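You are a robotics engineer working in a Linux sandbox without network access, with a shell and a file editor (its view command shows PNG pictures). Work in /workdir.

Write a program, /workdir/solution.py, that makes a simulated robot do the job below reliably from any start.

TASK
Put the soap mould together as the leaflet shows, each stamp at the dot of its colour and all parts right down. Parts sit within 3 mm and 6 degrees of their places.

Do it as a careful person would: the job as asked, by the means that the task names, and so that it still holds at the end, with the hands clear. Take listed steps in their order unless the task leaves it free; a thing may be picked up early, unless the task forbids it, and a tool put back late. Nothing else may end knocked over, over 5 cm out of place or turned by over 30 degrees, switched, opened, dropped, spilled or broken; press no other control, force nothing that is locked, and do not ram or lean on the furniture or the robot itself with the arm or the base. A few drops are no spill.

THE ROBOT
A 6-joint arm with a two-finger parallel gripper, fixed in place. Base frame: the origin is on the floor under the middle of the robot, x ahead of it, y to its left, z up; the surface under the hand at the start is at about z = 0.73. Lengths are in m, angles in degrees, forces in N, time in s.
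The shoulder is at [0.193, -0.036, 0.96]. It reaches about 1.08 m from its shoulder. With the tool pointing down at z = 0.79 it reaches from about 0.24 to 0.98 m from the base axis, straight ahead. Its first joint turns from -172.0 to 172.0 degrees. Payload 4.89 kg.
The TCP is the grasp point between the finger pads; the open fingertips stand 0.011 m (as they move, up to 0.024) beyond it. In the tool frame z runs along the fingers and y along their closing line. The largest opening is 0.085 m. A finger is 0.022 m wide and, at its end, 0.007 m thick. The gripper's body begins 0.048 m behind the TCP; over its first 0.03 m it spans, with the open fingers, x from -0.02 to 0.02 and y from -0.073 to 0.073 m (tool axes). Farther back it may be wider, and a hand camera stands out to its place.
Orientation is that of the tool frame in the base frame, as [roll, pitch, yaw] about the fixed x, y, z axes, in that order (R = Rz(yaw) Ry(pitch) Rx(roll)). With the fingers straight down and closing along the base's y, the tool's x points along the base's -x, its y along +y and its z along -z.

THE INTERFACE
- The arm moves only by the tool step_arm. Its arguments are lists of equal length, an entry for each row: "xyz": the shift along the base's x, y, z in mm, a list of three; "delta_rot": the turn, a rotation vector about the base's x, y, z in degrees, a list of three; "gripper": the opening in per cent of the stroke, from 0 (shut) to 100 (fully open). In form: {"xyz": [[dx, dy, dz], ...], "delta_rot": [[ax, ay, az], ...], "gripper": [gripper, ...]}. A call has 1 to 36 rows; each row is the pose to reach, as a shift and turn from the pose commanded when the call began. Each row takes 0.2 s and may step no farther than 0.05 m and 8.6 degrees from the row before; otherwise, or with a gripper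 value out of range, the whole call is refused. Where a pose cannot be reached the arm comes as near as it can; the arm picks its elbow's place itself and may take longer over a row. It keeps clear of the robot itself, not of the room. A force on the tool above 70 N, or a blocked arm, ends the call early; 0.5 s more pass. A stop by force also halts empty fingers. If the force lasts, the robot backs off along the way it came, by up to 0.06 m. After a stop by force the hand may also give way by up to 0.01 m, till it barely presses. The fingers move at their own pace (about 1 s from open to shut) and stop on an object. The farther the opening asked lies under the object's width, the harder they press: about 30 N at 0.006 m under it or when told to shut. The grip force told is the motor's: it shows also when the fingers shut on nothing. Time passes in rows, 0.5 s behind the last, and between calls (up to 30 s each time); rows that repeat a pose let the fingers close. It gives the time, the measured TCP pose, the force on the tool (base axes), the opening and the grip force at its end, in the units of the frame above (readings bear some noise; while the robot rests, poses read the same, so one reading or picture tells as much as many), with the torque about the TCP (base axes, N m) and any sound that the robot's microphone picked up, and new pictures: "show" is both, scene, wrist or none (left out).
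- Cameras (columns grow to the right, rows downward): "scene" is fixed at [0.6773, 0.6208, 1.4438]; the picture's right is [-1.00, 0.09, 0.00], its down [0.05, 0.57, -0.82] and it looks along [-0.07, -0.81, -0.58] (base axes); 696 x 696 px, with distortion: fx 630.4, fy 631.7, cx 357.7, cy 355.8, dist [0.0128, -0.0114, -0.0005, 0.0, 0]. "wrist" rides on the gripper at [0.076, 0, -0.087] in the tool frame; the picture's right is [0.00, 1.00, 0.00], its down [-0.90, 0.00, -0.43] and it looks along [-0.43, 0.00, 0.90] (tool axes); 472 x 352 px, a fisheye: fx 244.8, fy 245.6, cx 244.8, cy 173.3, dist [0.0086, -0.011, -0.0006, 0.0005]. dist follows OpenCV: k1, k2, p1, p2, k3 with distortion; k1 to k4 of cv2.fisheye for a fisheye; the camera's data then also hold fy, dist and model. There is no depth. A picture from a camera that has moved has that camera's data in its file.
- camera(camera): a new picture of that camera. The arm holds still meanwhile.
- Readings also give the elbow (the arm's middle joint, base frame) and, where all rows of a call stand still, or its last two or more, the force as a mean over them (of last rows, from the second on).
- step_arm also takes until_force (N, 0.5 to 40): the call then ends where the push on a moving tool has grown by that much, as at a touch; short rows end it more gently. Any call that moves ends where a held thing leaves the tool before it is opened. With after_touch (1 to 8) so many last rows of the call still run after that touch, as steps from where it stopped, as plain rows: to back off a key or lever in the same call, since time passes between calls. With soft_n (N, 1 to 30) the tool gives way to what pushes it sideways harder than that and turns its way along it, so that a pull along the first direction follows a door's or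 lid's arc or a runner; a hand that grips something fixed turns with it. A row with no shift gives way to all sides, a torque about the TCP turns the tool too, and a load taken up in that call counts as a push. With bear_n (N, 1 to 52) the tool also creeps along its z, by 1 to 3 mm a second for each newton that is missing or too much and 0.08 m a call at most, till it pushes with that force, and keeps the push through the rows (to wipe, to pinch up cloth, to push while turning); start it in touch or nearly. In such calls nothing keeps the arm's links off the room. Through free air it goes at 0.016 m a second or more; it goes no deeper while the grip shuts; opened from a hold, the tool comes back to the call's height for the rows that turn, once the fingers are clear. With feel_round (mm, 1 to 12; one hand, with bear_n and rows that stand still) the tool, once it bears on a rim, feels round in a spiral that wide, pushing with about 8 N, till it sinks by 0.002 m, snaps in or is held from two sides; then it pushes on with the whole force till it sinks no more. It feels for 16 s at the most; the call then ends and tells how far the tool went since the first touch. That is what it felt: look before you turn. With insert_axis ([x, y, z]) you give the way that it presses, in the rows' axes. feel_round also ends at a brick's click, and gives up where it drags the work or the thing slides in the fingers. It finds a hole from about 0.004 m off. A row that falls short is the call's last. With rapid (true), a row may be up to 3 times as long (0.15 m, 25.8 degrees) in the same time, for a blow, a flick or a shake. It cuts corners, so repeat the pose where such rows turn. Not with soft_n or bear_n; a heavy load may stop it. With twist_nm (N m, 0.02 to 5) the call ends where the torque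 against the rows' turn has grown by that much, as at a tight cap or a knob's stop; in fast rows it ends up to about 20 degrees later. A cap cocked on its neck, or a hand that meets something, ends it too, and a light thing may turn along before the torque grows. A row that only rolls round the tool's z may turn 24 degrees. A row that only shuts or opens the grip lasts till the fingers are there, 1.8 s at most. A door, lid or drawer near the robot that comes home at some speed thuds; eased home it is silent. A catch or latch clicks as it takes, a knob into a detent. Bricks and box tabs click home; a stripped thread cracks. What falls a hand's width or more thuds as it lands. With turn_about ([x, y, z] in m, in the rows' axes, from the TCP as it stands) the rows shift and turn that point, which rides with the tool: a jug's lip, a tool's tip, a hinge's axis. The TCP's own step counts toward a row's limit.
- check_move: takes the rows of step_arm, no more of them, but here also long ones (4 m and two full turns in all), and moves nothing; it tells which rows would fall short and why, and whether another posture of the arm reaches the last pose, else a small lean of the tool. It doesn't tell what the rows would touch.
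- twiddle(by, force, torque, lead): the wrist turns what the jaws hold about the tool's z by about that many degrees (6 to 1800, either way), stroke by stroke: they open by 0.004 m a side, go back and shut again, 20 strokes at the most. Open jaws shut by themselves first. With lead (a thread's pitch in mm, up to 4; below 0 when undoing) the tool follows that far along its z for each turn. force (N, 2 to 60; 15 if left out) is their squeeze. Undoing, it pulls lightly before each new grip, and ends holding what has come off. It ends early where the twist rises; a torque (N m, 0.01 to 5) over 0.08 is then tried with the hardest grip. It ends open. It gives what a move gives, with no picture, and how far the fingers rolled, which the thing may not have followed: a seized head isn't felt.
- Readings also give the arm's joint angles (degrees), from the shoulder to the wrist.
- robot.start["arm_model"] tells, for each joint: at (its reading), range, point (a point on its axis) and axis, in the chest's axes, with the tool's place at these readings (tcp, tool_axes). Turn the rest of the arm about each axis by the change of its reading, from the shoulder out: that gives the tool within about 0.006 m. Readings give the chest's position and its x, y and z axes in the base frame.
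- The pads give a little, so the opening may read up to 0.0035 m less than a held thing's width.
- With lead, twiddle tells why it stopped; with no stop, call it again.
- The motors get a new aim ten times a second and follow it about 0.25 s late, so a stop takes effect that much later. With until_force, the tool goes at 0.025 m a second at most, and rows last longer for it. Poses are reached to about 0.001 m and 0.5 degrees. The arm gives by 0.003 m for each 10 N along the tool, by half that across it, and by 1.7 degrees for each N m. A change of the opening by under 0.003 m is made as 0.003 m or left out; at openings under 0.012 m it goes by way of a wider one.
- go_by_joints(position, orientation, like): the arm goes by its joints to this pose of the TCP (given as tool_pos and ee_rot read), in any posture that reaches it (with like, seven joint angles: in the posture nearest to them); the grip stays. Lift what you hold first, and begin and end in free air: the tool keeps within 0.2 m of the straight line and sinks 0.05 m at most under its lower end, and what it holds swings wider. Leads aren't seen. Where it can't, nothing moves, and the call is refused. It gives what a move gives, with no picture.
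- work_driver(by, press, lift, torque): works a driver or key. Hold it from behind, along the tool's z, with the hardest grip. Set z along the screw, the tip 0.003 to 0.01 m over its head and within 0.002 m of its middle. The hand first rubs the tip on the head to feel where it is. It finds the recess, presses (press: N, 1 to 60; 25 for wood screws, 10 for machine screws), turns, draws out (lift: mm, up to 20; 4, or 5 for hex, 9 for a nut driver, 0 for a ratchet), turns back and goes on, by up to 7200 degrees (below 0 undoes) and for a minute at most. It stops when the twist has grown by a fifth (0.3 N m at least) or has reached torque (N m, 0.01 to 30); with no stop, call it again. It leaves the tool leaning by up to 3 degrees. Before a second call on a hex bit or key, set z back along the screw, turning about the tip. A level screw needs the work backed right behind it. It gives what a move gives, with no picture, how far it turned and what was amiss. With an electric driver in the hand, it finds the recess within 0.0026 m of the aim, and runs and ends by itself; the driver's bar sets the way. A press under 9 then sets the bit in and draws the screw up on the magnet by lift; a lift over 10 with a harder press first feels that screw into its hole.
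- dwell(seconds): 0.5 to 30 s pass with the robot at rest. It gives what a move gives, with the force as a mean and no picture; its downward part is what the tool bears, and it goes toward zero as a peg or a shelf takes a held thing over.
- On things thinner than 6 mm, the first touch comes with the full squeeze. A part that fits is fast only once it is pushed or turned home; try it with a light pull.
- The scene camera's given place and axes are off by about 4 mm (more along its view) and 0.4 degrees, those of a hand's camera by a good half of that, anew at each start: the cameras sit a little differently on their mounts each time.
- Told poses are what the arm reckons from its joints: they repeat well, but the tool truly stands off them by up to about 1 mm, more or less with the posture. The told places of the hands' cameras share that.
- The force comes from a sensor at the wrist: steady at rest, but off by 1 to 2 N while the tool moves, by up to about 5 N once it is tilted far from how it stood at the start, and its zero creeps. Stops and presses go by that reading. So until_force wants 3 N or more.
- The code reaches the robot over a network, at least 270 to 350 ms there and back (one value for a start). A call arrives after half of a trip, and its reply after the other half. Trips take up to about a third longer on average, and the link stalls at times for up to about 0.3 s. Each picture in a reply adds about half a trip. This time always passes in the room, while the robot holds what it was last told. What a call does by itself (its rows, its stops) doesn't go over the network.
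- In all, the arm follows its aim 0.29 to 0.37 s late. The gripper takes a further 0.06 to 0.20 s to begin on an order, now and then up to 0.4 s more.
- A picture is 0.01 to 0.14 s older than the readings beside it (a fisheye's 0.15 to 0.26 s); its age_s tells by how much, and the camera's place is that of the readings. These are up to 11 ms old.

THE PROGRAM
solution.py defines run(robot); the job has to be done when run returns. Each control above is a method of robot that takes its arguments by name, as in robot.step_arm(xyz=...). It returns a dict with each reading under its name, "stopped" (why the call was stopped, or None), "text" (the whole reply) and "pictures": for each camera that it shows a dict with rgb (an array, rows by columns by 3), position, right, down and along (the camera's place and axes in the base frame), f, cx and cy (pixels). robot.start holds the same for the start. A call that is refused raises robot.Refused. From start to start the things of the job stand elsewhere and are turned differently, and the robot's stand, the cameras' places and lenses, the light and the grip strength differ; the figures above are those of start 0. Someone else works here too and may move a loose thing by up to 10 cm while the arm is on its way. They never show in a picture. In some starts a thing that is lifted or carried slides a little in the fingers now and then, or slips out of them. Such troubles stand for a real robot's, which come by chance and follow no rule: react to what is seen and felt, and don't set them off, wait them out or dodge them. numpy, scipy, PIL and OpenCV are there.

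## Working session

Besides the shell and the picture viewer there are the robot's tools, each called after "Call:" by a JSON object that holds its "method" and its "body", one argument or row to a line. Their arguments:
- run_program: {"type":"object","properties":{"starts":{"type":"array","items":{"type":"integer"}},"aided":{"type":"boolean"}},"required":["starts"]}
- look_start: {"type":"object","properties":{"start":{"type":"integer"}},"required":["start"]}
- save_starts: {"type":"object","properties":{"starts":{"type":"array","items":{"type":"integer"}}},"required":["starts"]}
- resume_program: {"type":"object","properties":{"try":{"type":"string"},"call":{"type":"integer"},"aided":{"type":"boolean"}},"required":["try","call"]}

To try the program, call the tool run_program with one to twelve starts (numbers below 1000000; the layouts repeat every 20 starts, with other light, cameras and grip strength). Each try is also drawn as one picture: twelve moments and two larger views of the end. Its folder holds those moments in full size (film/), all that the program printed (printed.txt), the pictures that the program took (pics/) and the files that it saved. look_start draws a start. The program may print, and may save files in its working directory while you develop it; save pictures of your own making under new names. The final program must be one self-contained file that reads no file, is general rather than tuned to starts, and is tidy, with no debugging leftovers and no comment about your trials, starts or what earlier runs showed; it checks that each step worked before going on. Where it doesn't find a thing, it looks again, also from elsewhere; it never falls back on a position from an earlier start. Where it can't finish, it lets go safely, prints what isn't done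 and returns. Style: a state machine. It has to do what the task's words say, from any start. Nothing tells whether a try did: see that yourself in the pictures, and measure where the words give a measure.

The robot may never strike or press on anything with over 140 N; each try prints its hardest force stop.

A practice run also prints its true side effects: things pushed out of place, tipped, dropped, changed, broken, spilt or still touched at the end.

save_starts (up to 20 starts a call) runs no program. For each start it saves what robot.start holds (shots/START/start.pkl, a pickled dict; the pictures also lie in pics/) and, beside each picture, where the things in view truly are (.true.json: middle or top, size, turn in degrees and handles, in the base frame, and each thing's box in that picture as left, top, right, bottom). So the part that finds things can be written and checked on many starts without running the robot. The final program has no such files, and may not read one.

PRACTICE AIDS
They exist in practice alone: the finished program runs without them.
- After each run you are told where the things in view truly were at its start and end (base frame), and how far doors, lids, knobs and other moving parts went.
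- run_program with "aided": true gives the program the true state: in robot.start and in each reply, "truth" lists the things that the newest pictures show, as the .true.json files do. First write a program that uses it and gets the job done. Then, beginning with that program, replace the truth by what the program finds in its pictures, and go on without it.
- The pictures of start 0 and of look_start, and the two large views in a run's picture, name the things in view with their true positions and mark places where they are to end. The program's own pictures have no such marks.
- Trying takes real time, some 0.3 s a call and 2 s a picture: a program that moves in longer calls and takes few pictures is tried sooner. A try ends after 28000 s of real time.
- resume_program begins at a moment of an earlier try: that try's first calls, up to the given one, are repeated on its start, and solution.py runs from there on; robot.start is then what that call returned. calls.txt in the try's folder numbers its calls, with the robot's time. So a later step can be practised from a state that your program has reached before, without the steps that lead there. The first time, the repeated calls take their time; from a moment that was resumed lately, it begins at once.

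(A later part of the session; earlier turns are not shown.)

```bash
cd /workdir; cat src/h_job.py
```

```text
# ---------------------------------------------------------------- the job

GUARD = 5.0                 # N: a push that ends a careful move
SEATED = (2.2, 1.7, 4.0)    # mm aside, mm too high, degrees: what counts as sitting in its seat
UNSEATED = (3.0, 3.0, 6.0)  # and what, seen from farther off, calls for a closer look
HOPS = ((0, 0), (2.5, 0), (-2.5, 0), (0, 2.5), (0, -2.5), (5, 0), (-5, 0))      # where a missed seat is felt for
MOST_SETBACKS, MOST_IN_A_ROW = 45, 14
BED_COLOURS = ("bed", "wood", *STAMP_COLOURS)
RIGHT_THERE = (1, 1, 1, 1.5, 1.5, 1.5)
IN_ITS_SEAT = (1, 1, 1, 0.3, 0.3, 1)
IN_A_RACK = (1, 1, 0.1, 0.3, 0.3, 1)
ABOUT_THERE = (3, 3, 3, 5, 5, 5)


class Setback(Exception):
    """A step did not work out. It may name the state to go on with."""

    def __init__(self, trouble, then=None):
        super().__init__(trouble)
        self.then = then


class Job:
    """The state machine. Each state is a method that does one step, checks it and returns the next state."""

    def __init__(self, robot):
        self.robot, self.arm, self.camera = robot, Arm(robot), Camera()
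        self.sample = View(robot.start["pictures"]["wrist"], self.arm.tool, 85, self.camera)
        self.eye = inverse(self.arm.tool) @ self.sample.pose
        self.random = np.random.default_rng(0)
        self.bed = self.table = self.frame = None
        self.boards, self.loose, self.seats = [], [], []
        self.part = self.move = None        # the part in work and its planned transfer
        self.views = []                     # the latest views of it
        self.held = self.trace = None       # the part in the hand, in the tool frame, and its edges as last seen
        self.setbacks = self.in_a_row = 0   # in all, and since a part last went home
        self.misses = 0                     # setbacks with the present grip

    def run(self):
        state = self.find_bed
        while state:
            try:
                state = state()
            except (Setback, self.robot.Refused) as trouble:
                print(f"{state.__name__}: {trouble}")
                self.setbacks, self.in_a_row, self.misses = self.setbacks + 1, self.in_a_row + 1, self.misses + 1
                hopeful = self.setbacks < MOST_SETBACKS and self.in_a_row < MOST_IN_A_ROW
                state = (getattr(trouble, "then", None) or self.recover) if hopeful else self.give_up

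    # ------------------------------------------------ what is known

    @property
    def mould(self):
        return [self.bed] + [seat.part for seat in self.seats if seat.part] if self.bed else []

    @property
    def others(self):
        """Everything on the table but the part in work."""
        return [thing for thing in self.mould + self.boards + self.loose if thing is not self.part]

    @property
    def hand(self):
        return Hand(self.arm.opening, self.held)

    @property
    def load(self):
        """The held part where it is now."""
        return self.held.at(self.arm.tool @ self.held.pose)

    @property
    def target(self):
        """Where the held part is to go."""
        return self.move.seat.nearest(self.load, self.bed) if self.move.seat else self.move.target

    def space(self, *more):
        return Space(self.arm.model, self.table, self.others + list(more))

    def open_seats(self, part=None):
        """The empty seats of the leaflet's current step that the part fits."""
        empty = [seat for seat in self.seats if not seat.part]
        return [seat for seat in empty if seat.step == empty[0].step
                and (part is None or part.is_a(seat.shape, seat.colour))]

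    def planner(self):
        return Planner(self.space(), self.bed, self.open_seats(self.part), 0.7 * self.in_a_row, self.random)

    def tool_for(self, height, aside=(0, 0, 0)):
        """The tool pose that holds the part so high over its target, and so far aside along the base axes."""
        return moved(self.target, UP * height + aside) @ inverse(self.held.pose)

    def still_to_go(self):
        """How high the held part's worst corner is over its target."""
        points = corners(self.part.shape.bounds)
        return np.max((apply(self.load.pose, points) - apply(self.target, points))[:, 2])

    def on_mould(self, thing):
        return np.all(abs(apply(inverse(self.bed.pose), thing.centre)[:2]) < BED.size[:2] / 2)

    def count_in(self):
        """Counts the part in work as done if it sits in one of the open seats."""
        part, limits = self.part, np.add(SEATED, 0.15 * min(self.in_a_row, 5))
        for seat in self.open_seats(part):
            if DEBUG and seat.misfit(part, self.bed)[0] < 15: print('   sits', seat.misfit(part, self.bed))
            if np.all(seat.misfit(part, self.bed) < limits):
                part.pose = seat.nearest(part, self.bed)
                self.loose.remove(part)
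                seat.part, self.part, self.in_a_row = part, None, 0
                return True
        return False

    # ------------------------------------------------ moving

    def expect(self, arrived, trouble):
        """Raises a setback if the held part is gone or a move ended early."""
        self.check_grip()
        if not arrived:
            raise Setback(f"{trouble} ({self.arm.stopped or 'out of reach'})")

    def check_grip(self):
        if self.held and self.arm.opening < self.move.width - 2.2:
            self.held = None
            self.arm.set_jaws(self.move.width + 6)
            raise Setback(f"the {self.part.name} slipped out of the fingers")

    def rise(self, floor=OVERHEAD):
        """Lifts the hand till all of it and its load are above the floor."""
        tool = self.arm.tool
        lift = floor - self.hand.least(lowest, tool[None])[0]
        if lift > 1:
            self.expect(self.arm.go(self.space().raised(tool, tool[2, 3] + lift), step=25), "stopped while rising")

    def travel(self, goal):
        """Goes to the goal over everything, and feels its way down where it ends among things."""
        lying = [self.part] if self.part and not self.held else []
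        path = self.space(*lying).route(self.arm.tool, goal, self.hand)
        if path is None:
            raise Setback("no free way")
        high = np.flatnonzero(self.hand.least(lowest, path) > OVERHEAD - 14)
        split = high[-1] + 1 if len(high) else 0
        self.expect(self.arm.follow(path[:split]), "stopped on the way")
        self.expect(self.arm.run(path[split:], until_force=GUARD + 1), "touched something on the way down")

    def descend(self):
        """Lowers the held part slowly, straight down, till it touches."""
        self.arm.go(moved(self.arm.tool, -UP * max(self.still_to_go() + 4, 2)), step=1, until_force=GUARD)
        self.check_grip()

    def wiggle(self, radius, offset):
        """Presses the held part down lightly and moves it round in a spiral, till it drops off what it stands on."""
        tool = self.tool_for((self.load.centre - self.held.at(self.target).centre)[2], offset)
        frame, steps = shift(*self.load.centre), np.arange(1, 37)
        reach = np.interp(steps, (0, 4, 28, 33, 36), (0, 0.4, 1, 1, 0)) * radius
        yaw = min(1.5, 70 * radius / self.part.shape.size[:2].max()) * np.sin(steps * np.pi / 3)
        press = np.minimum(steps, 2.2 if self.part.shape is PIN else 3)
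        self.arm.run([frame @ shift(r * np.sin(a), r * np.cos(a), -z) @ turn("z", angle) @ inverse(frame) @ tool
                      for r, a, z, angle in zip(reach, steps * np.pi / 4, press, yaw)])
        self.check_grip()

    def open_hand(self):
        if self.arm.jaws < 85 and not self.held:
            self.rise()
            self.arm.set_jaws(85)

    def let_go(self, play):
        self.part.pose, self.held = self.load.pose, None
        self.arm.set_jaws(self.move.width + play)
        self.expect(self.arm.go(self.arm.tool @ shift(z=-APPROACH), step=12), "stopped while drawing back")

    # ------------------------------------------------ looking

    def look(self):
        picture = self.robot.camera(camera="wrist")["pictures"]["wrist"]
        view = View(picture, self.arm.tool, self.arm.opening, self.camera)
        self.arm.tool = view.told @ inverse(self.eye)
        return view

    def outlooks(self, space, points, aims, distance):
        self.open_hand()
        outlooks = Outlooks(space, self.hand, self.sample, self.eye, points, aims, distance, self.random)
        if not len(outlooks.tools):
            raise Setback("no place to look from")
        return outlooks

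    def look_from(self, tool):
        self.travel(tool)
        view = self.look()
        if self.held:
            view.leave_out(self.load)
        return view

    def look_at(self, thing, distance=185, spins=(None, None)):
        """Views of a thing from different sides."""
        skin = apply(thing.pose, thing.shape.skin)
        points = self.random.choice(skin[skin[:, 2] >= np.median(skin[:, 2])], 24)
        hiding = [other for other in self.others if other is not thing]
        outlooks = self.outlooks(Space(self.arm.model, self.table, hiding), points, [points.mean(0)], distance)
        return [self.look_from(outlooks.pick(self.arm.tool, spin)) for spin in spins]

    def look_round(self, count):
        """Views that together cover the table."""
        points = apply(self.frame, grid(box(1300, (-300, 260), 20), 45))
        if self.table:
            points = points[self.table.read(self.table.inside, points) > 0]
        outlooks = self.outlooks(self.space(), points, apply(self.frame, grid(box(1200, (-250, 150), 0), 100)), 330)
        tools = [outlooks.pick(self.arm.tool, 0) for _ in range(count)]
        tools.sort(key=lambda tool: apply(inverse(self.frame), tool[:3, 3])[0])
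        if gap_between(tools[0], self.arm.tool)[0] > gap_between(tools[-1], self.arm.tool)[0]:
            tools.reverse()
        return [self.look_from(tool) for tool in tools]

    def follow_bed(self, views, others, slack=LEVEL):
        """Refines the place of the bed with all that sits on it; says whether the views bear it out."""
        if not views:
            return False
        group = [thing.at(thing.pose) for thing in self.mould]
        align(group, views, others, (8, *NEAR), slack)
        shares, counts = np.array([edge_share(thing, views, [*others, *(t for t in group if t is not thing)])
                                   for thing in group]).T
        if DEBUG: print('   bed', round(shares @ counts / max(counts.sum(), 1), 2), (to_twist(inverse(self.bed.pose) @ group[0].pose) * [1, 1, 1, 57, 57, 57])[[0, 1, 5]].round(1))
        if shares @ counts < max(0.42 * counts.sum(), 40):
            return False
        for thing, refined in zip(self.mould, group):
            thing.pose = refined.pose
        return True

    def locate_bed(self, views):
        """Follows the bed, or looks for it anew if it has been moved, with all that sits on it."""
        if self.follow_bed(views_of(self.bed, views), []):
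            return
        place = flat_places(BED, BED_COLOURS, views, Plan(self.bed.pose, 720, 600, 4))[0][1]
        place = min((place @ half for half in HALF_TURNS), key=lambda p: gap_between(p, self.bed.pose)[1])
        motion = place @ inverse(self.bed.pose)
        for thing in self.mould:
            thing.pose = motion @ thing.pose
        if not self.follow_bed(views_of(self.bed, views), []):
            for thing in self.mould:
                thing.pose = inverse(motion) @ thing.pose
            raise Setback("the bed is not seen clearly")

    def measure_part(self, reaches, slack):
        """Fits the part in work to the latest views of it; says how well they bear it out."""
        part, others = self.part, self.others
        align([part], self.views, others, reaches, slack)
        part.pose = levelled(part, self.views, others)
        return credit(part, self.views, others)

    def follow_part(self):
        """Makes sure with a new view that the part in work lies where it did, and refines its pose."""
        self.views.append(self.look())
        if confirmed(self.part, self.views[-1:], self.others, RIGHT_THERE) is None:
            raise Setback(f"the {self.part.name} is not where it was")
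        self.measure_part((3, 2, 1.5), RIGHT_THERE)

    def follow_hold(self):
        """Takes a view and finds out from it whether the held part has slid in the fingers, and how far."""
        view = self.look()
        pads = self.arm.tool @ shift(z=tip_reach(self.move.width) - 6)
        best, worth = None, -1.0
        for drop, pitch in itertools.product((0, 6), (0, -10, 10)):
            start = moved(pads, -UP * drop) @ turn("y", pitch) @ inverse(pads) @ self.load.pose
            seen = Thing(self.trace, self.held.colour, start)
            align([seen], [view], self.mould, (8, *NEAR, 1.5), (3, 0.3, 3, 0.3, 3, 0.3), pads)
            share = edge_share(seen, [view], self.mould)[0] + (0.12 if best is None else 0)
            if share > worth:
                best, worth = seen, share
            if worth > 0.7:
                break
        if DEBUG: print('   held' if drop == pitch == 0 else '   HELD', round(worth, 2), (to_twist(inverse(pads) @ best.pose @ inverse(self.load.pose) @ pads) * [1, 1, 1, 57, 57, 57])[[0, 2, 4]].round(1))
        self.held.pose = inverse(self.arm.tool) @ best.pose
        return view

    def follow_both(self):
        """Takes a view of the held part over the bed, and refines the place of either."""
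        if not self.follow_bed([self.follow_hold()], [self.load], (5, 5, 0.001, 0.001, 0.001, 3)):
            raise Setback("the bed is not where it was", then=self.refind_bed)

    def check_seats(self, views):
        """Counts those parts as loose again that the views show not to sit in their seats."""
        for seat in self.seats:
            if not seat.part or seat.doubts >= 2:
                continue
            others, near = [thing for thing in self.mould if thing is not seat.part], views_of(seat.part, views)
            seen = confirmed(seat.part, near, others, IN_ITS_SEAT)
            shares = [view.colour_share(seat.part, others) for view in near]
            missing = sum(n for _, n in shares) > 40 and sum(n * (share - 0.3) for share, n in shares) < 0
            if DEBUG and (not seen or np.any(seat.misfit(seen, self.bed) > (1.5, 1.5, 2))): print('   seat', seat.name, seen and seat.misfit(seen, self.bed), round(sum(s * n for s, n in shares) / max(1, sum(n for s, n in shares)), 2))
            if missing or seen and np.any(seat.misfit(seen, self.bed) > UNSEATED):
                print(f"the {seat.name} may not sit right")
                self.loose.append(seat.part)
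                seat.part, seat.doubts = None, seat.doubts + 1

    def gather(self, search, shape, colour, count, earlier):
        """Adds the things of one sort to the loose ones: those that lie as expected, then those found anew."""
        racked = [(Thing(shape, colour, board.pose @ place), IN_A_RACK) for owner, place in RACK_PLACES
                  for board in self.boards if board.shape is STAMP_BOARD and owner is shape]
        earlier = [thing for thing in earlier if thing.is_a(shape, colour)]
        expected = racked + [(thing, ABOUT_THERE) for thing in earlier]
        while sum(thing.is_a(shape, colour) for thing in self.mould + self.loose) < count:
            if expected:
                thing, slack = expected.pop(0)
                found = confirmed(thing, search.views, self.others, slack)
            elif not (found := search.find(shape, colour, self.others)):
                if not earlier:
                    return
                thing = earlier.pop()       # not seen from afar: worth a look from near by
                found = None if is_known(thing, self.others) else thing
            self.loose += [found] if found else []

    # ------------------------------------------------ states

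    def find_bed(self):
        self.bed = None
        for bearing in np.roll((-45, 0, -85, 45, 90), -self.in_a_row):
            around = turn("z", bearing)
            view = self.look_from(around @ shift(520, 0, 1080) @ turn("y", -22) @ DOWN)
            plan = Plan(around @ shift(700, 0, TABLE_Z), 900, 1200, 6)
            score, place = flat_places(BED, BED_COLOURS, [view], plan)[0]
            if DEBUG: print('   bed', round(score, 2))
            if score > 0.55:
                self.bed = Thing(BED, "bed", place)
                return self.calibrate
        raise Setback("the mould bed is not in sight")

    def calibrate(self):
        """Learns the camera's colour cast and its place on its mount from the bed, and reads the dots."""
        bed = self.bed
        self.frame = max((bed.pose @ half for half in HALF_TURNS), key=lambda p: p[:2, 1] @ p[:2, 3])
        views = self.look_at(bed, 230, spins=(-100, 0, 100))
        beside = apply(self.frame, np.vstack([grid(box(280, y, 0), 6) for y in ((-170, -85), (85, 120))]))
        self.camera.balance(np.median(np.vstack([view.colours(beside) for view in views]), 0))
        self.camera.mount = np.eye(4)
        bed.pose = flat_places(BED, BED_COLOURS, views, Plan(self.frame, 600, 420, 3))[0][1]
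        align([bed], views, (), (12, 8, 6, 5, 4, 3, 3, 2, 2, 1.5, 1.5), LEVEL, calibrate=True)
        bed.pose = max((bed.pose @ half for half in HALF_TURNS), key=lambda p: read_dots(bed.at(p), views))
        align([bed], views, (), (2, 1.5, 1.5), LEVEL, calibrate=True)
        likeness, dots = read_dots(bed, views)
        if DEBUG: print('   cal', np.array([credit(bed, [view], ()) for view in views]), round(likeness, 2), to_twist(self.camera.mount)[:3], self.camera.grey)
        if min(credit(bed, [view], ()) for view in views) < 0.4 or likeness < 0.8:
            raise Setback("the bed is not seen clearly")
        self.seats = leaflet(dots)
        return self.survey

    def survey(self):
        """Finds the bed, the boards and all loose parts anew."""
        self.part = None
        views = self.look_round(10 if self.table else 12)
        if self.table:
            views += self.look_at(self.bed, 250)
        self.table = self.table or Table(self.frame, views)
        self.locate_bed(views)
        self.check_seats(views)
        earlier, self.loose = self.loose, []
        self.boards = find_boards(views, self.table, self.mould)
        search = Search(views, self.table, self.random)
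        for shape, colour, count in KIT:
            self.gather(search, shape, colour, count, earlier)
        if DEBUG: print('   found', len(self.boards), len(self.mould) - 1 + len(self.loose))
        return self.choose

    def choose(self):
        """Takes up the part of the leaflet's current step that is easiest, or else one that lies on the mould."""
        if not self.open_seats():
            return self.final_check
        wanted = [part for part in self.loose if self.open_seats(part)]
        if not wanted:
            raise Setback(f"no {self.open_seats()[0].name} is in sight")
        costs = []
        for part in wanted:
            self.part = part
            move = self.planner().plan(part)
            costs.append((move.cost if move else 99) - 100 * self.on_mould(part))
        if DEBUG: print('   costs', np.array(costs).round(1))
        self.part = wanted[np.argmin(costs)]
        return self.inspect

    def inspect(self):
        """Measures the part from near by and plans its transfer."""
        part, before = self.part, self.part.heart
        self.views = self.look_at(part)
        if self.on_mould(part):
            self.follow_bed(self.views, [part], (5, 5, 0.001, 0.001, 0.001, 3))
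        align([part], self.views, self.others, (8, 6, *NEAR), ABOUT_THERE)
        part.pose = best_twin(part, self.views, self.others).pose
        worth = self.measure_part((1.5,), RIGHT_THERE)
        if worth < 0.5 and not self.on_mould(part) or worth < 0.3:
            if DEBUG: print('   POOR', round(worth, 2))
            self.views += self.look_at(part, 230)
            found = Search(self.views, self.table, self.random).find(part.shape, part.colour, self.others)
            if found and credit(found, self.views, self.others) > self.measure_part(NEAR, ABOUT_THERE):
                part.pose = found.pose
            worth = self.measure_part(NEAR, ABOUT_THERE)
        if DEBUG: print('   inspect', round(worth, 2), part.centre.round(), part.pose[2, :3])
        if worth < 0.3:
            self.loose.remove(part)
            self.part = None
            raise Setback(f"the {part.name} is not where it was")
        if self.count_in():
            return self.choose
        if np.linalg.norm(part.heart - before) > 20:
            raise Setback(f"the {part.name} has been moved")
        self.move = self.planner().plan(part)
        if not self.move:
            raise Setback(f"no way to take the {part.name}")
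        if DEBUG: print('   plan', round(self.move.cost, 1), 'seat' if self.move.seat else 'TABLE', 'lean', np.degrees(np.arccos(-(np.array([part.pose, self.move.target]) @ self.move.grasp)[:, 2, 2].clip(-1, 1))).round())
        return self.pick

    def pick(self):
        part, move, arm = self.part, self.move, self.arm
        self.rise()
        arm.set_jaws(move.opening)
        self.travel(part.pose @ move.grasp @ shift(z=-APPROACH))
        self.follow_part()
        grasp = part.pose @ move.grasp
        lined_up = grasp @ shift(z=5 - APPROACH)
        arm.run([*straight(arm.tool, lined_up, 10), *straight(lined_up, grasp, 4)], until_force=GUARD)
        self.expect(gap_between(arm.tool, grasp)[0] < 2.5, "the fingers did not get there")
        self.follow_part()
        self.trace = traced(part, self.views[-1], self.others)
        missed = to_twist(inverse(arm.tool) @ part.pose @ move.grasp)
        arm.set_jaws(0)
        if DEBUG: print('   grip', move.width, round(arm.opening, 1), (missed * [1, 1, 1, 57, 57, 57]).round(1))
        if abs(arm.opening - move.width) > 2:
            arm.set_jaws(move.opening)
            raise Setback(f"the fingers did not close on the {part.name}")
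        self.held, self.misses = part.at(from_twist(missed * (1, 0, 1, 0, 1, 0)) @ inverse(move.grasp)), 0
        return self.lift

    def lift(self):
        slotted = self.part.shape in (PIN, DIVIDER) and self.part.pose[2, 2] > 0.9
        way = self.part.pose[:3, 2] * 35 if slotted else UP * 18
        self.expect(self.arm.go(moved(self.arm.tool, way), step=5, until_force=20), "the part does not come up")
        self.rise()
        return self.carry

    def carry(self):
        """Checks how the part sits in the fingers and brings it over the place where it goes."""
        view = self.follow_hold()
        self.trace = traced(self.load, view, ())
        grasp, move = inverse(self.held.pose), self.move
        if self.misses or gap_between(grasp, move.grasp)[1] > 5:
            planner, grasps = self.planner(), [Grasps(grasp[None], np.zeros(1), move.width, move.opening)]
            move = (planner.plan(self.part, grasps, least_stops=int(self.misses >= 2))
                    or planner.anywhere(self.load, grasps))
            if not move:
                raise Setback(f"no place to put the {self.part.name} down")
            self.move = move
        kind = KINDS[self.part.shape]
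        if not move.seat:
            self.travel(moved(move.target, UP * 20) @ grasp)
            return self.set_down
        self.travel(moved(move.target, UP * (kind.entry + 30)) @ grasp)
        return self.line_up

    def set_down(self):
        """Stands the part on the table, to be taken anew."""
        self.follow_hold()
        self.expect(self.arm.go(self.tool_for(6), step=4, until_force=GUARD), "the place is not free")
        self.descend()
        if DEBUG: print('   down', round(self.still_to_go(), 1))
        self.expect(self.still_to_go() < 7, "the place is not free")
        self.let_go(16)
        return self.inspect

    def line_up(self):
        """Lines the part up with its seat by sight."""
        kind = KINDS[self.part.shape]
        for height in (kind.entry + 9, kind.entry + 3.5):
            self.follow_both()
            berth = self.target[:3, :3] @ kind.berth
            self.expect(self.arm.run(straight(self.arm.tool, self.tool_for(height + 2, berth), 5)
                                     + [self.tool_for(height, berth)], until_force=GUARD), "the way down is not free")
        return self.insert

    def insert(self):
        """Lowers the part into its seat. It feels round for a seat that it misses, and works it off a ledge."""
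        entry = KINDS[self.part.shape].entry
        home = 1.2 if entry < 10 else 5
        across = unit(np.cross(self.arm.tool[:3, 1], UP))
        for along, aside in HOPS if entry > 10 else HOPS[:1]:
            offset = along * across + aside * np.cross(UP, across)
            self.arm.run([self.tool_for(entry + 3, offset)] * 2)
            for radius in (2, 2.8, 3.5, 0):
                self.descend()
                if entry < 10 or self.still_to_go() > home:
                    self.follow_both()
                if DEBUG: print('   in', round(self.still_to_go(), 1), (to_twist(inverse(self.target) @ self.load.pose) * [1, 1, 1, 57, 57, 57])[[0, 1, 5]].round(1))
                if self.still_to_go() < (home if radius else max(3.2, entry - 12)):
                    self.let_go(6)
                    return self.verify
                if not radius or entry > 10 and self.still_to_go() > entry - 1 and radius > 2:
                    break
                self.wiggle(radius, offset)
            self.expect(self.arm.go(moved(self.arm.tool, UP * (entry + 3 - min(self.still_to_go(), entry))), step=4),
                        "stopped while rising")
        raise Setback(f"the {self.part.name} does not go into its seat")

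    def verify(self):
        """Makes sure from two sides that the part has stayed right down in its seat."""
        part = self.part
        self.views = [self.look(), *self.look_at(part, spins=(None,))]
        self.follow_bed(self.views, [part], (2, 2, 0.001, 0.001, 0.001, 1))
        part.pose = self.move.seat.nearest(part, self.bed)
        worth = self.measure_part(NEAR, RIGHT_THERE)
        if DEBUG: print('   verify', round(worth, 2))
        if worth < 0.25 or not self.count_in():
            raise Setback(f"the {part.name} may not sit right", then=self.inspect)
        return self.choose

    def final_check(self):
        self.part = None
        views = self.look_at(self.bed, 250, spins=(None,) * 4)
        self.locate_bed(views)
        self.check_seats(views)
        if self.open_seats():
            raise Setback("the mould may not be complete", then=self.choose)
        self.rise(OVERHEAD + 80)
        print("The mould is put together.")
        return None

    def refind_bed(self):
        """Looks for the bed, with the part in the hand."""
        self.rise()
        self.locate_bed(self.look_at(self.bed, 280))
        self.misses = min(self.misses, 1) if self.in_a_row < 4 else self.misses
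        return self.carry

    def recover(self):
        """Gets the hand clear after a setback and takes up the work again."""
        if self.held and self.misses > 4:
            self.abandon()
        self.rise()
        if self.held:
            return self.carry
        return self.survey if self.seats else self.find_bed

    def abandon(self):
        """Lowers the held part onto whatever is under it and lets go."""
        drop = lowest(self.load.pose[None], self.part.shape.solids)[0] - TABLE_Z
        self.arm.go(moved(self.arm.tool, -UP * (drop + 2)), step=3, until_force=GUARD)
        self.let_go(10)

    def give_up(self):
        with contextlib.suppress(Setback, self.robot.Refused):
            if self.held:
                self.abandon()
            self.rise(OVERHEAD + 80)
        print("Not done:", ", ".join(seat.name for seat in self.seats if not seat.part) or "the whole mould")
        return None


def run(robot):
    Job(robot).run()
```

```bash
cd /workdir; cat src/a_geometry.py src/b_shapes.py
```

```text
"""Puts the soap mould together as its leaflet shows.

The hand camera is calibrated on the mould bed. Every thing is found by its colour and then
placed exactly by fitting the edges of its shape. A state machine takes the parts in the
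leaflet's order, turns over or fetches those that cannot be taken as they lie, lines each one up
with its seat by sight, lowers it under a force guard and checks it before going on.

Lengths are in mm. A pose is a 4 x 4 matrix.
"""
import contextlib
import copy
import functools
import itertools
from dataclasses import dataclass

import cv2
import numpy as np
from scipy import ndimage
from scipy.spatial import cKDTree
from scipy.spatial.transform import Rotation

UP = np.array([0.0, 0.0, 1.0])
inverse = np.linalg.inv


# ---------------------------------------------------------------- poses

def pose(position=(0, 0, 0), rotation=np.eye(3)):
    matrix = np.eye(4)
    matrix[:3, :3] = rotation
    matrix[:3, 3] = position
    return matrix


def shift(x=0.0, y=0.0, z=0.0):
    return pose((x, y, z))


def turn(axis, degrees):
    """A turn about the x, y or z axis."""
    return pose(rotation=Rotation.from_euler(axis, degrees, degrees=True).as_matrix())


def apply(matrix, points):
    return np.asarray(points) @ matrix[:3, :3].T + matrix[:3, 3]


def from_twist(twist):
    """The pose of a shift and a rotation vector."""
    return pose(twist[:3], cv2.Rodrigues(np.array(twist[3:], float))[0])


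def to_twist(matrix):
    return np.r_[matrix[:3, 3], Rotation.from_matrix(matrix[:3, :3]).as_rotvec()]


def gap_between(first, second):
    """The distance and the angle in degrees from one pose to another."""
    cosine = (np.sum(first[:3, :3] * second[:3, :3]) - 1) / 2
    return (np.linalg.norm(first[:3, 3] - second[:3, 3]),
            np.degrees(np.arccos(np.clip(cosine, -1, 1))))


def heading(matrix):
    return np.degrees(np.arctan2(matrix[1, 0], matrix[0, 0]))


def unit(vectors):
    return vectors / (np.linalg.norm(vectors, axis=-1, keepdims=True) + 1e-12)


def moved(matrix, offset):
    """The pose, or poses, shifted along the base axes."""
    shifted = matrix.copy()
    shifted[..., :3, 3] += offset
    return shifted


def box(x, y, z):
    """Low and high corner of a box; a single number stands for a width about zero."""
    return np.array([(-s / 2, s / 2) if np.isscalar(s) else sorted(s) for s in (x, y, z)], float).T


def corners(bounds):
    """The corners of a box or of several."""
    ends = np.array(list(itertools.product((0, 1), repeat=3)))
    return bounds[..., ends, [0, 1, 2]].reshape(-1, 3)


def transposed(matrices):
    return matrices.swapaxes(-1, -2)


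def apply_each(poses, points):
    return points @ transposed(poses[:, :3, :3]) + poses[:, None, :3, 3]




# ---------------------------------------------------------------- shapes

def grid(bounds, spacing):
    """Evenly spread points in a box, half a step in from its sides."""
    counts = np.maximum(np.round((bounds[1] - bounds[0]) / spacing), 1).astype(int)
    shares = np.stack(np.meshgrid(*[(np.arange(n) + 0.5) / n for n in counts], indexing="ij"), -1)
    return bounds[0] + shares.reshape(-1, 3) * (bounds[1] - bounds[0])


def screened(points, eye, boxes):
    """Which points have one of the boxes between them and the eye."""
    ray = eye - points
    ray[abs(ray) < 1e-9] = 1e-9
    low, high = ((boxes[None, :, end] - points[:, None]) / ray[:, None] for end in (0, 1))
    enter, leave = np.minimum(low, high).max(2), np.maximum(low, high).min(2)
    return ((leave > np.maximum(enter, 0)) & (enter < 1)).any(1)


def circle(x, y, z, radius, spacing):
    """Points on a level circle, and their outward directions."""
    angles = np.linspace(0, 2 * np.pi, max(12, int(2 * np.pi * radius / spacing)), endpoint=False)
    radial = np.c_[np.cos(angles), np.sin(angles), 0 * angles]
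    return (x, y, z) + radius * radial, radial


class Shape:
    """A solid of boxes less cuts, with rings drawn on level faces. It stands on its origin."""

    def __init__(self, solids, cuts=(), rings=(), spacing=2.5):
        self.solids, self.spacing = np.array(solids), spacing
        self.bounds = np.array([self.solids[:, 0].min(0), self.solids[:, 1].max(0)])
        self.centre, self.size = self.bounds.mean(0), self.bounds[1] - self.bounds[0]
        every = np.array(list(solids) + list(cuts))
        ticks = [np.unique(np.clip(every[:, :, a], *self.bounds[:, a])) for a in range(3)]
        middles = np.stack(np.meshgrid(*[(t[1:] + t[:-1]) / 2 for t in ticks], indexing="ij"), -1)
        inside = np.array([np.all((middles > b[0]) & (middles < b[1]), -1) for b in every])
        cells = inside[:len(solids)].any(0) & ~inside[len(solids):].any(0)
        self.boxes = self._merge(cells, ticks)
        lines = list(self._lines(cells, ticks, spacing))
        for x, y, z, radius, side in rings:
            points, radial = circle(x, y, z, radius, spacing)
            lines.append((points, np.cross(UP, radial), side * UP, side * UP))
        self.lines = self._table(lines)
        self.skin, self.normals = self.surface(self.solids, 0.05, 2 * spacing)
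        self.halo = self.surface(self.solids, 5, 2 * spacing)[0]

    @staticmethod
    def _merge(cells, ticks):
        left, boxes = cells.copy(), []
        while left.any():
            low = np.argwhere(left)[0]
            high = low + 1
            for axis in range(3):
                while high[axis] < left.shape[axis]:
                    high[axis] += 1
                    if not cells[tuple(map(slice, low, high))].all():
                        high[axis] -= 1
                        break
            left[tuple(map(slice, low, high))] = False
            boxes.append([[t[i] for t, i in zip(ticks, end)] for end in (low, high)])
        return np.array(boxes)

    @staticmethod
    def _lines(cells, ticks, spacing):
        """The convex edges: their points, direction and the normals of both faces."""
        axes = np.eye(3)
        for axis, a, b in ((0, 1, 2), (1, 2, 0), (2, 0, 1)):
            padded = np.pad(cells, 1).transpose(axis, a, b)
            for i, j in np.ndindex(len(ticks[a]), len(ticks[b])):
                around = padded[:, i:i + 2, j:j + 2]
                convex = around.sum((1, 2)) == 1
                for start, end in np.flatnonzero(np.diff(convex.astype(int))).reshape(-1, 2):
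                    ends = np.zeros((2, 3))
                    ends[:, axis] = ticks[axis][[start, end]] + (1, -1)
                    ends[:, a], ends[:, b] = ticks[a][i], ticks[b][j]
                    signs = 1 - 2 * np.argwhere(around[start + 1])[0]
                    if ends[1, axis] > ends[0, axis]:
                        yield grid(ends, spacing), axes[axis], signs[0] * axes[a], signs[1] * axes[b]

    @staticmethod
    def _table(lines):
        """Point, direction, first normal, second normal and line number of every edge sample."""
        return [np.concatenate(column) for column in zip(*(
            [*np.broadcast_arrays(*line), np.full(len(line[0]), number)]
            for number, line in enumerate(lines)))]

    @staticmethod
    def surface(solids, grow, spacing):
        """Points on the outside of boxes that have grown by so much, and their normals."""
        grown, patches = solids + [[-grow], [grow]], []
        for solid, axis, end in itertools.product(grown, range(3), (0, 1)):
            face = solid.copy()
            face[:, axis] = solid[end, axis]
            if np.sort(face[1] - face[0])[1] > 3:
                patches.append(np.broadcast_arrays(grid(face, spacing), np.eye(3)[axis] * (2 * end - 1)))
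        points, normals = np.concatenate(patches, 1)
        buried = np.all((points[:, None] > grown[:, 0] + 0.01) & (points[:, None] < grown[:, 1] - 0.01), 2).any(1)
        return points[~buried], normals[~buried]

    def lines_from(self, eye):
        return self.lines

    def edges(self, eye):
        """The edge samples that the eye sees: point, direction, outward, on the outline, line number."""
        points, along, first, second, numbers = self.lines_from(eye)
        facing = sum((np.sum(normal * (eye - points), 1) > 0) * 1 for normal in (first, second))
        outward = first + second
        seen = np.flatnonzero(facing > 0)
        seen = seen[~screened(points[seen] + 0.03 * outward[seen], eye, self.boxes)]
        return points[seen], along[seen], outward[seen], facing[seen] == 1, numbers[seen]


class Round(Shape):
    """Cylinders (radius, bottom, top) about the z axis; the first is bare metal, the rest is coloured."""

    def __init__(self, cylinders, spacing=1.5):
        super().__init__([box(2 * r, 2 * r, (low, high)) for r, low, high in cylinders], spacing=spacing)
        self.cylinders = cylinders
        self.boxes = self.boxes * (0.7, 0.7, 1)
        coloured = self.solids[1:] * (0.71, 0.71, 1)
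        self.skin, self.normals = self.surface(coloured, 0.05, 2 * spacing)
        self.halo = self.surface(coloured, 7, 2 * spacing)[0]

    def lines_from(self, eye):
        toward = unit(eye * (1, 1, 0))
        side = np.cross(UP, toward)
        lines = []
        for radius, low, high in self.cylinders:
            for sign in (1, -1):
                points = grid(box(0, 0, (low, high)), self.spacing) + sign * radius * side
                lines.append((points, UP, sign * side + toward, sign * side - toward))
            for height, normal in ((low, -UP), (high, UP)):
                points, radial = circle(0, 0, height, radius, self.spacing)
                lines.append((points, np.cross(UP, radial), radial, normal))
        return self._table(lines)


def with_lead(x, y, top, lead=1.5):
    """A block whose bottom edges are chamfered."""
    return [box(x, y, (2, top)), box(x - 2 * lead, y - 2 * lead, (0, 2))]


POCKETS = (-72, -24, 24, 72)
SLOTS = (0, -48, 48)
BED_TOP, GROOVE_FLOOR, GROOVE_Y, HOLE_X, END_X, DOT_Y = 22, 17, 36, 124, 100, -55

BED = Shape([box(300, 130, (0, BED_TOP))],
            [box((x - 15.5, x + 15.5), 41, (GROOVE_FLOOR, BED_TOP)) for x in POCKETS]
            + [box(277, (y - 8.5, y + 8.5), (GROOVE_FLOOR, BED_TOP)) for y in (-GROOVE_Y, GROOVE_Y)],
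            [(x, DOT_Y, BED_TOP, 7, 1) for x in POCKETS]
            + [(x, y, GROOVE_FLOOR, 3.5, 1) for x in (-HOLE_X, HOLE_X) for y in (-GROOVE_Y, GROOVE_Y)],
            spacing=4)
STAMP = Shape([box(42, 54, (5, 13.5))] + with_lead(30, 40, 5), spacing=2)
LONG_WALL = Shape(with_lead(276, 16, 45),
                  [box((x - 2.5, x + 2.5), (3, 8), (0, 45)) for x in SLOTS]
                  + [box((x - 6.5, x + 6.5), y, (0, 45))
                     for x in (-END_X, END_X) for y in ((3, 8), (-8, -5.5))],
                  [(x, 0, z, 3.5, side) for x in (-HOLE_X, HOLE_X) for z, side in ((0, -1), (45, 1))],
                  spacing=3)
SHORT_WALL = Shape(with_lead(12, 65, 40), spacing=2)
DIVIDER = Shape(with_lead(4, 65, 40, lead=1) + [box(4, 24, (40, 56))], spacing=2)
YOKE = Shape([box(12, 94, (22, 32)), box(12, (42, 47), (0, 22)), box(12, (-47, -42), (0, 22))], spacing=2)
PIN = Round([(2.8, 2, 53.5), (8.4, 53.5, 68.5), (5.8, 68.5, 71)])
PIN_HEAD = np.array([0, 0, 61.0])
PIN_RESTS = np.array([UP, (0, 0.9945, 0.1045)])     # which way is up when it stands and when it lies
STAMP_BOARD = Shape([box(230, 290, (0, 12)), box(170, (10, 90), (12, 26)), box(200, (118, 142), (12, 37))],
                    spacing=6)
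WALL_BOARD = Shape([box(230, 290, (0, 12))]
                   + [box((75, 95), (y - 40, y + 40), (12, 24)) for y in (-70, 70)], spacing=6)
```

```bash
cd /workdir; cat src/c_sight.py src/e_kit.py
```

```text
# ---------------------------------------------------------------- seeing

@dataclass(eq=False)
class Thing:
    shape: Shape
    colour: str
    pose: np.ndarray

    @property
    def centre(self):
        return apply(self.pose, self.shape.centre)

    @property
    def heart(self):
        """The middle of its coloured surface."""
        return apply(self.pose, self.shape.skin.mean(0))

    @property
    def name(self):
        return name_of(self.shape, self.colour)

    def at(self, place):
        return Thing(self.shape, self.colour, place)

    def is_a(self, shape, colour):
        return self.shape is shape and self.colour == colour


# Tints against the grey table top, as log(red / green) and log(green / blue): each colour runs
# from its pale look under glare to its deep look in shade, with a spread to either side.
TINTS = {
    "table": ((-0.015, 0.0), (0.0, -0.005), 0.018),
    "white": ((0.025, 0.055), (0.03, 0.12), 0.02),
    "board": ((-0.04, 0.115), (-0.11, 0.27), 0.022),
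    "bed": ((0.2, 0.14), (0.42, 0.41), 0.024),
    "wood": ((0.18, 0.23), (0.35, 0.58), 0.024),
    "yellow": ((0.06, 0.45), (0.42, 2.2), 0.1),
    "green": ((-0.3, 0.25), (-0.8, 0.65), 0.06),
    "purple": ((0.13, -0.22), (0.38, -0.62), 0.05),
    "pink": ((0.13, -0.08), (0.52, -0.09), 0.03),
    "red": ((0.55, 0.04), (1.3, 0.22), 0.07),
}


def tint(rgb, grey):
    return -np.diff(np.log((rgb + 4.0) / (grey + 4.0)))


class Camera:
    """What is learnt about the hand camera: its place on its mount and its colour cast."""

    def __init__(self):
        self.mount = np.eye(4)
        self.balance(np.full(3, 128.0), doubt=0.05)

    def balance(self, grey, doubt=0.0):
        """Tabulates the chance of each colour for every pixel value, given the table's grey."""
        rgb = grid(box(*[(0, 256)] * 3), 4).astype(np.float32)
        tints, noise = tint(rgb, grey), np.hypot(1.3 / (rgb.min(1) + 4), doubt)
        odds = {}
        for colour, (pale, deep, spread) in TINTS.items():
            run = np.subtract(deep, pale)
            nearest = pale + np.clip((tints - pale) @ run / (run @ run), 0, 1)[:, None] * run
            width = np.hypot(spread, noise)
            odds[colour] = np.exp(-0.5 * np.sum((tints - nearest) ** 2, 1) / width ** 2) * 0.03 / width
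        glaring = rgb[:, 1] > min(1.55 * grey[1], 235)
        odds["white"] += odds["table"] * glaring
        odds["table"] *= ~glaring
        total = sum(odds.values()) + np.where(rgb.max(1) < 0.25 * grey[1], 1, 0.003)
        self.grey = grey
        self.tables = {colour: np.float16(odd / total).reshape(64, 64, 64) for colour, odd in odds.items()}

    def chance(self, colour, rgb):
        return self.tables[colour][tuple(np.moveaxis(rgb.astype(np.uint8) >> 2, -1, 0))].astype(np.float32)


def blend(picture, pixels, method=cv2.INTER_LINEAR):
    """The picture's values at a two-dimensional array of pixels."""
    return cv2.remap(picture, pixels.astype(np.float32), None, method, borderMode=cv2.BORDER_REPLICATE)


@dataclass
class Match:
    """Edge samples of a thing as one picture bears them out."""
    rows: np.ndarray        # which of the shape's edge samples they are
    points: np.ndarray
    pull: np.ndarray        # how their pixels move across the edge with them
    offsets: np.ndarray     # how many pixels off the picture has them
    weights: np.ndarray     # how clearly it shows them
    lengths: np.ndarray     # how much of an edge each one stands for


class View:
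    """One picture of the hand camera."""

    def __init__(self, picture, tool, opening, camera):
        axes = Rotation.from_matrix(np.array([picture[k] for k in ("right", "down", "along")]).T)
        self.told = pose(np.array(picture["position"]) * 1000, axes.as_matrix())
        self.camera, self.rgb = camera, picture["rgb"]
        self.focus = np.array([picture["f"], picture["fy"]])
        self.middle = np.array([picture["cx"], picture["cy"]])
        self.bend = np.r_[picture["dist"][3::-1], 1]
        usable = np.zeros(self.rgb.shape[:2], np.uint8)
        cv2.circle(usable, (self.rgb.shape[1] // 2, self.rgb.shape[0] // 2), int(1.06 * picture["f"]), 1, -1)
        for part in finger_boxes(opening):
            pixels = self.pixels(apply(inverse(self.pose) @ tool, corners(part)))
            cv2.fillConvexPoly(usable, cv2.convexHull(pixels.round().astype(np.int32)), 0)
        self.usable = cv2.erode(usable, np.ones((7, 7)), borderValue=0) > 0

    @property
    def pose(self):
        return self.told @ self.camera.mount

    def pixels(self, local):
        radius = np.hypot(local[..., 0], local[..., 1]) + 1e-9
        angle = np.arctan2(radius, local[..., 2])
        scale = angle * np.polyval(self.bend, angle ** 2) / radius
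        return local[..., :2] * scale[..., None] * self.focus + self.middle

    def locate(self, points):
        """The pixel rows and columns of points, and whether the picture covers them."""
        return self.locate_local(apply(inverse(self.pose), points))

    def locate_local(self, local):
        pixels = self.pixels(local).round().astype(int)
        rows, columns = (np.clip(pixels[..., 1 - a], 0, self.usable.shape[a] - 1) for a in (0, 1))
        return rows, columns, self.usable[rows, columns] & (local[..., 2] > 0)

    def colours(self, points):
        """The pixel values at those of the points that the picture covers."""
        rows, columns, seen = self.locate(points)
        return self.rgb[rows[seen], columns[seen]]

    def shows(self, points, things):
        """Which points are in the picture and not behind one of the things."""
        seen = self.locate(points)[2]
        for thing in things:
            back = inverse(thing.pose)
            local, eye = apply(back, points), apply(back, self.pose[:3, 3])
            near = np.flatnonzero(seen & screened(local, eye, thing.shape.bounds[None]))
            seen[near] = ~screened(local[near], eye, thing.shape.boxes)
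        return seen

    def paint(self, mask, thing):
        """Fills the thing's silhouette in a mask."""
        to_camera = inverse(self.pose) @ thing.pose
        for solid in thing.shape.solids:
            cuts = np.linspace(*solid[:, 0], int((solid[1, 0] - solid[0, 0]) / 40) + 2)
            for span in zip(cuts, cuts[1:]):
                local = apply(to_camera, corners(np.c_[span, solid[:, 1:]]))
                if local[:, 2].min() > 0:
                    cv2.fillConvexPoly(mask, cv2.convexHull(np.int32(self.pixels(local).round())), 1)

    def leave_out(self, thing):
        mask = np.zeros(self.usable.shape, np.uint8)
        self.paint(mask, thing)
        self.usable &= cv2.dilate(mask, np.ones((9, 9))) == 0

    def colour_share(self, thing, others):
        """How much of the thing's visible surface has its colour, and how many samples tell so."""
        points = apply(thing.pose, thing.shape.skin)
        seen = self.shows(points, [thing, *others])
        facing = abs(np.sum(unit(self.pose[:3, 3] - points) @ thing.pose[:3, :3] * thing.shape.normals, 1))[seen]
        matching = self.camera.chance(thing.colour, self.colours(points[seen])) > 0.2
        return facing @ matching / max(facing.sum(), 1), facing.sum()

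    def match(self, thing, reach, others):
        """Looks for the thing's edges within reach pixels of where they should be.

        Far searches go by the colour's border, near ones by contrast.
        """
        to_camera = inverse(self.pose) @ thing.pose
        edges = thing.shape.edges(inverse(to_camera)[:3, 3])
        keep = self.shows(apply(thing.pose, edges[0] + 0.3 * edges[2]), others) & (edges[3] | (reach < 4))
        points, along, outward, outline, numbers = (column[keep] for column in edges)
        if not len(points):
            return Match(np.flatnonzero(keep), *np.zeros((2, 0, 3)), *np.zeros((3, 0)))
        local = apply(to_camera, points)
        pixels = self.pixels(local)
        slopes = np.stack([self.pixels(local + axis / 100) - pixels for axis in to_camera[:3, :3].T], -1) * 100
        tangent = np.einsum("nij,nj->ni", slopes, along)
        lengths = np.minimum(np.linalg.norm(tangent, axis=1) * thing.shape.spacing / 3, 2)
        tangent = unit(tangent)
        normal = tangent[:, ::-1] * (1, -1)
        normal *= np.where(np.einsum("ni,nij,nj->n", normal, slopes, outward) < 0, -1, 1)[:, None]

        steps = np.arange(-reach - 2.5, reach + 2.6, 0.5)
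        across = pixels[:, None] + steps[:, None] * normal[:, None]
        profile = np.mean([blend(self.rgb, across + k * tangent[:, None], cv2.INTER_CUBIC)
                           for k in (-1, 0, 1)], 0)
        mine = self.camera.chance(thing.colour, profile)
        free = blend(self.usable.view(np.uint8), across, cv2.INTER_NEAREST)
        if reach >= 4:
            strength = np.maximum(-ndimage.gaussian_filter1d(mine, 2.5, 1, order=1, mode="nearest"), 0) * 7
            fitting = free
        else:
            contrast = np.linalg.norm(ndimage.gaussian_filter1d(profile, 1.2, 1, order=1, mode="nearest"), axis=2)
            strength = (contrast - 1.5) / 6
            inner, outer = np.roll(mine, 3, 1), np.roll(mine, -3, 1)
            fitting = free * (0.25 + np.where(outline[:, None], inner * (1 - 0.7 * outer), 1))
        before, here, after = strength[:, 4:-6], strength[:, 5:-5], strength[:, 6:-4]
        peaks = (here >= before) & (here > after) & (here > 0)
        merit = peaks * np.sqrt(abs(here)) * (fitting * np.exp(-0.5 * (steps / reach) ** 2))[:, 5:-5]
        best = np.arange(len(merit)), merit.argmax(1)
        curve = np.minimum(before[best] - 2 * here[best] + after[best], -1e-6)
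        offsets = steps[5:-5][best[1]] + np.clip((before[best] - after[best]) / curve / 4, -0.5, 0.5)
        weights = np.clip(here[best], 0, 1) * (merit[best] > 0)

        apart = ~crowded(pixels, normal, outline, numbers)
        pull = np.einsum("ni,nij->nj", normal, slopes) @ thing.pose[:3, :3].T
        return Match(*(column[apart] for column in (
            np.flatnonzero(keep), apply(thing.pose, points), pull, offsets, weights, lengths)))


def crowded(pixels, normals, outline, numbers):
    """Which edge samples lie too near another edge to be told from it; of two outlines the outer counts."""
    pairs = cKDTree(pixels).query_pairs(3.8, output_type="ndarray")
    one, other = np.vstack([pairs, pairs[:, ::-1]]).T
    covered = (outline[other] & (np.sum(normals[one] * normals[other], 1) > 0.7)
               & (np.sum(normals[one] * (pixels[other] - pixels[one]), 1) > 0.05))
    lost = (numbers[one] != numbers[other]) & (covered | ~outline[one])
    return np.isin(np.arange(len(pixels)), one[lost])


FREE = (20, 20, 20, 15, 15, 15)
LEVEL = (20, 20, 0.001, 0.001, 0.001, 15)
FAR_TO_NEAR = (12, 8, 6, 4, 3, 2, 1.5)
NEAR = (5, 3, 2, 1.5)


def leverage(frame, match):
    """How the pixels of edge points move with a shift and turn about the frame's axes."""
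    pull = match.pull @ frame[:3, :3]
    return np.c_[pull, np.cross(apply(inverse(frame), match.points), pull)]


def align(group, views, others=(), reaches=FAR_TO_NEAR, slack=FREE, frame=None, calibrate=False):
    """Moves a group of things as one till their edges meet those in the views.

    The slack tells how far (mm, degrees) they may be off along and about the frame's axes.
    With calibrate, the camera's place on its mount is corrected as well.
    """
    frame = pose(group[0].centre, group[0].pose[:3, :3]) if frame is None else frame
    stiffness = np.r_[slack[:3], np.radians(slack[3:]), [3] * 3, [0.01] * 3][:12 if calibrate else 6] ** -2.0
    gone = np.zeros(len(stiffness))
    for reach in reaches:
        rows = []
        for view, thing in itertools.product(views, group):
            match = view.match(thing, reach, [t for t in (*group, *others) if t is not thing])
            mount = [-leverage(view.pose, match)] if calibrate else []
            rows.append(np.column_stack([leverage(frame, match), *mount, match.offsets,
                                         match.weights * match.lengths]))
        rows = np.vstack(rows)
        slopes, offsets, step = rows[:, :-2], rows[:, -2], np.zeros(len(gone))
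        for tolerance in (1.0, 0.5, 0.3, 0.25, 0.25):
            weights = rows[:, -1] / (1 + ((offsets - slopes @ step) / (tolerance * reach)) ** 2)
            weights *= min(1, 3 / reach) ** 2
            step = np.linalg.solve((slopes.T * weights) @ slopes + np.diag(stiffness),
                                   (slopes.T * weights) @ offsets - stiffness * gone)
        gone += step
        motion = frame @ from_twist(step[:6]) @ inverse(frame)
        frame = motion @ frame
        for thing in group:
            thing.pose = motion @ thing.pose
        if calibrate:
            views[0].camera.mount = views[0].camera.mount @ from_twist(step[6:])


def edge_share(thing, views, others):
    """The share of the thing's edges that the views bear out, and how many samples tell so."""
    matches = [view.match(thing, 1.5, others) for view in views]
    borne_out = sum(np.minimum(3 * m.weights, 1) * np.exp(-(m.offsets / 0.9) ** 2) @ m.lengths for m in matches)
    length = sum(m.lengths.sum() for m in matches)
    return borne_out / max(length, 1), length


def traced(thing, view, others):
    """The thing's shape with only those edges that the view shows clearly, each just where it is seen.

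    Fitted to a later view from the same place, it tells how the thing has moved, free of the shape's errors.
    """
    back = inverse(thing.pose)
    match = view.match(thing, 2, others)
    seen = match.points + match.pull * (match.offsets / np.sum(match.pull ** 2, 1))[:, None]
    clear = match.weights > 0.3
    edges = [column[match.rows[clear]] for column in thing.shape.edges(apply(back, view.pose[:3, 3]))]
    shape = copy.copy(thing.shape)
    shape.edges = lambda eye: (apply(back, seen[clear]), *edges[1:])
    return shape




# ---------------------------------------------------------------- the kit

TABLE_Z = 730.0
STAND, FLIPPED, ON_X, ON_Y = np.eye(4), turn("x", 180), turn("y", 90), turn("x", 90)
ON_EITHER_X, ON_EITHER_Y = (ON_X, ON_X.T), (ON_Y, ON_Y.T)
HALF_TURNS = (STAND, turn("z", 180))


def about(height, rotation):
    """A turn about a point on the z axis."""
    return shift(z=height) @ rotation @ shift(z=-height)


@dataclass
class Kind:
    name: str
    rests: tuple = (STAND,)        # the ways it may be found lying
    twins: tuple = ()              # turns that leave it looking nearly the same
    stands: tuple = ()             # the ways it may be set down on the table
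    grips: tuple = ()              # blocks of it that the jaws may take, and across which axis
    symmetries: tuple = HALF_TURNS
    entry: float = 0.0             # how deep it goes into its seat
    berth: tuple = (0, 0, 0)       # how far it keeps aside, off its neighbours, till it is nearly there
    weight: float = 0.2


KINDS = {
    BED: Kind("mould bed"),
    STAMP_BOARD: Kind("stamp board"),
    WALL_BOARD: Kind("wall board"),
    STAMP: Kind("stamp", (STAND, ON_X, ON_Y), [about(9.25, FLIPPED)],
                (STAND, *ON_EITHER_X, FLIPPED), [(STAMP.solids[0], 1), (STAMP.solids[0], 0)],
                entry=5),
    LONG_WALL: Kind("long wall", (STAND, ON_Y), [about(22.5, turn(axis, 180)) for axis in "xyz"],
                    (STAND, *ON_EITHER_X, *ON_EITHER_Y), [(LONG_WALL.bounds, 1), (LONG_WALL.bounds, 2)],
                    symmetries=(STAND,), entry=5, berth=(0, -2, 0), weight=1.5),
    SHORT_WALL: Kind("short wall", (STAND, ON_X, ON_Y), [about(20, FLIPPED)],
                     (STAND, *ON_EITHER_Y, *ON_EITHER_X), [(SHORT_WALL.bounds, axis) for axis in range(3)],
                     entry=40),
    DIVIDER: Kind("divider", (STAND, ON_X, ON_Y, FLIPPED), (), ON_EITHER_X,
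                  [(box(4, 24, (20, 56)), 0), (DIVIDER.solids[0], 0),
                   (DIVIDER.solids[0], 1), (DIVIDER.solids[2], 1)], entry=40),
    YOKE: Kind("yoke", (STAND, ON_X, ON_Y, FLIPPED), (), (STAND, *ON_EITHER_Y, *ON_EITHER_X),
               [(YOKE.solids[0], 0), (YOKE.solids[0], 2)], entry=22, weight=1.0),
    PIN: Kind("pin", (STAND, ON_Y), (), (ON_Y,),
              [(box(16.8, 10, (53.5, 69)), 0), (box(5.6, 7, (25, 53)), 0), (box(6, 6, (0, 71)), 2)],
              symmetries=[turn("z", angle) for angle in range(0, 360, 30)], entry=53.5),
}
STAMP_COLOURS = ("purple", "green", "yellow", "pink")
KIT = [(LONG_WALL, "wood", 2), *((STAMP, colour, 1) for colour in STAMP_COLOURS),
       (SHORT_WALL, "wood", 2), (YOKE, "yellow", 2), (PIN, "red", 4), (DIVIDER, "white", 3)]
RACK_PLACES = ([(DIVIDER, shift(x, 50, 12)) for x in (-65, 0, 65)]
               + [(PIN, shift(x, 130, 12)) for x in (-81, -27, 27, 81)])


def name_of(shape, colour):
    return (colour + " " if shape is STAMP else "") + KINDS[shape].name


@dataclass(eq=False)
class Seat:
    """A part's place on the bed, and the step of the leaflet that fills it."""
    step: int
    shape: Shape
    colour: str
    place: np.ndarray
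    part: Thing = None
    doubts: int = 0

    @property
    def name(self):
        return name_of(self.shape, self.colour)

    def poses(self, bed):
        return bed.pose @ self.place @ np.array(KINDS[self.shape].symmetries)

    def nearest(self, part, bed):
        """The pose in this seat that is turned least from the part's."""
        return min(self.poses(bed), key=lambda place: gap_between(part.pose, place)[1])

    def misfit(self, part, bed):
        """How far the part is from this seat: aside (mm), too high at its worst corner (mm), turned (degrees)."""
        place = self.nearest(part, bed)
        offsets = apply(part.pose, corners(self.shape.bounds)) - apply(place, corners(self.shape.bounds))
        tilt = np.degrees(np.arccos(min(part.pose[2, 2], 1)))
        return np.array([np.linalg.norm(offsets.mean(0)[:2]), offsets[:, 2].max(),
                         tilt if self.shape is PIN else gap_between(part.pose, place)[1]])


def leaflet(dots):
    """The seats in the leaflet's order, given the colours of the dots along the bed."""
    wall_top = GROOVE_FLOOR + LONG_WALL.size[2]
    steps = [
        [(STAMP, colour, shift(x, 0, GROOVE_FLOOR)) for x, colour in zip(POCKETS, dots)],
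        [(LONG_WALL, "wood", turn("z", angle) @ shift(0, -GROOVE_Y, GROOVE_FLOOR)) for angle in (180, 0)],
        [(PIN, "red", shift(x, y, wall_top - KINDS[PIN].entry))
         for y in (GROOVE_Y, -GROOVE_Y) for x in (-HOLE_X, HOLE_X)],
        [(SHORT_WALL, "wood", shift(x, 0, BED_TOP)) for x in (-END_X, END_X)],
        [(DIVIDER, "white", shift(x, 0, BED_TOP)) for x in SLOTS],
        [(YOKE, "yellow", shift(x, 0, wall_top - KINDS[YOKE].entry)) for x in (-END_X, END_X)],
    ]
    return [Seat(number, *seat) for number, step in enumerate(steps) for seat in step]
```

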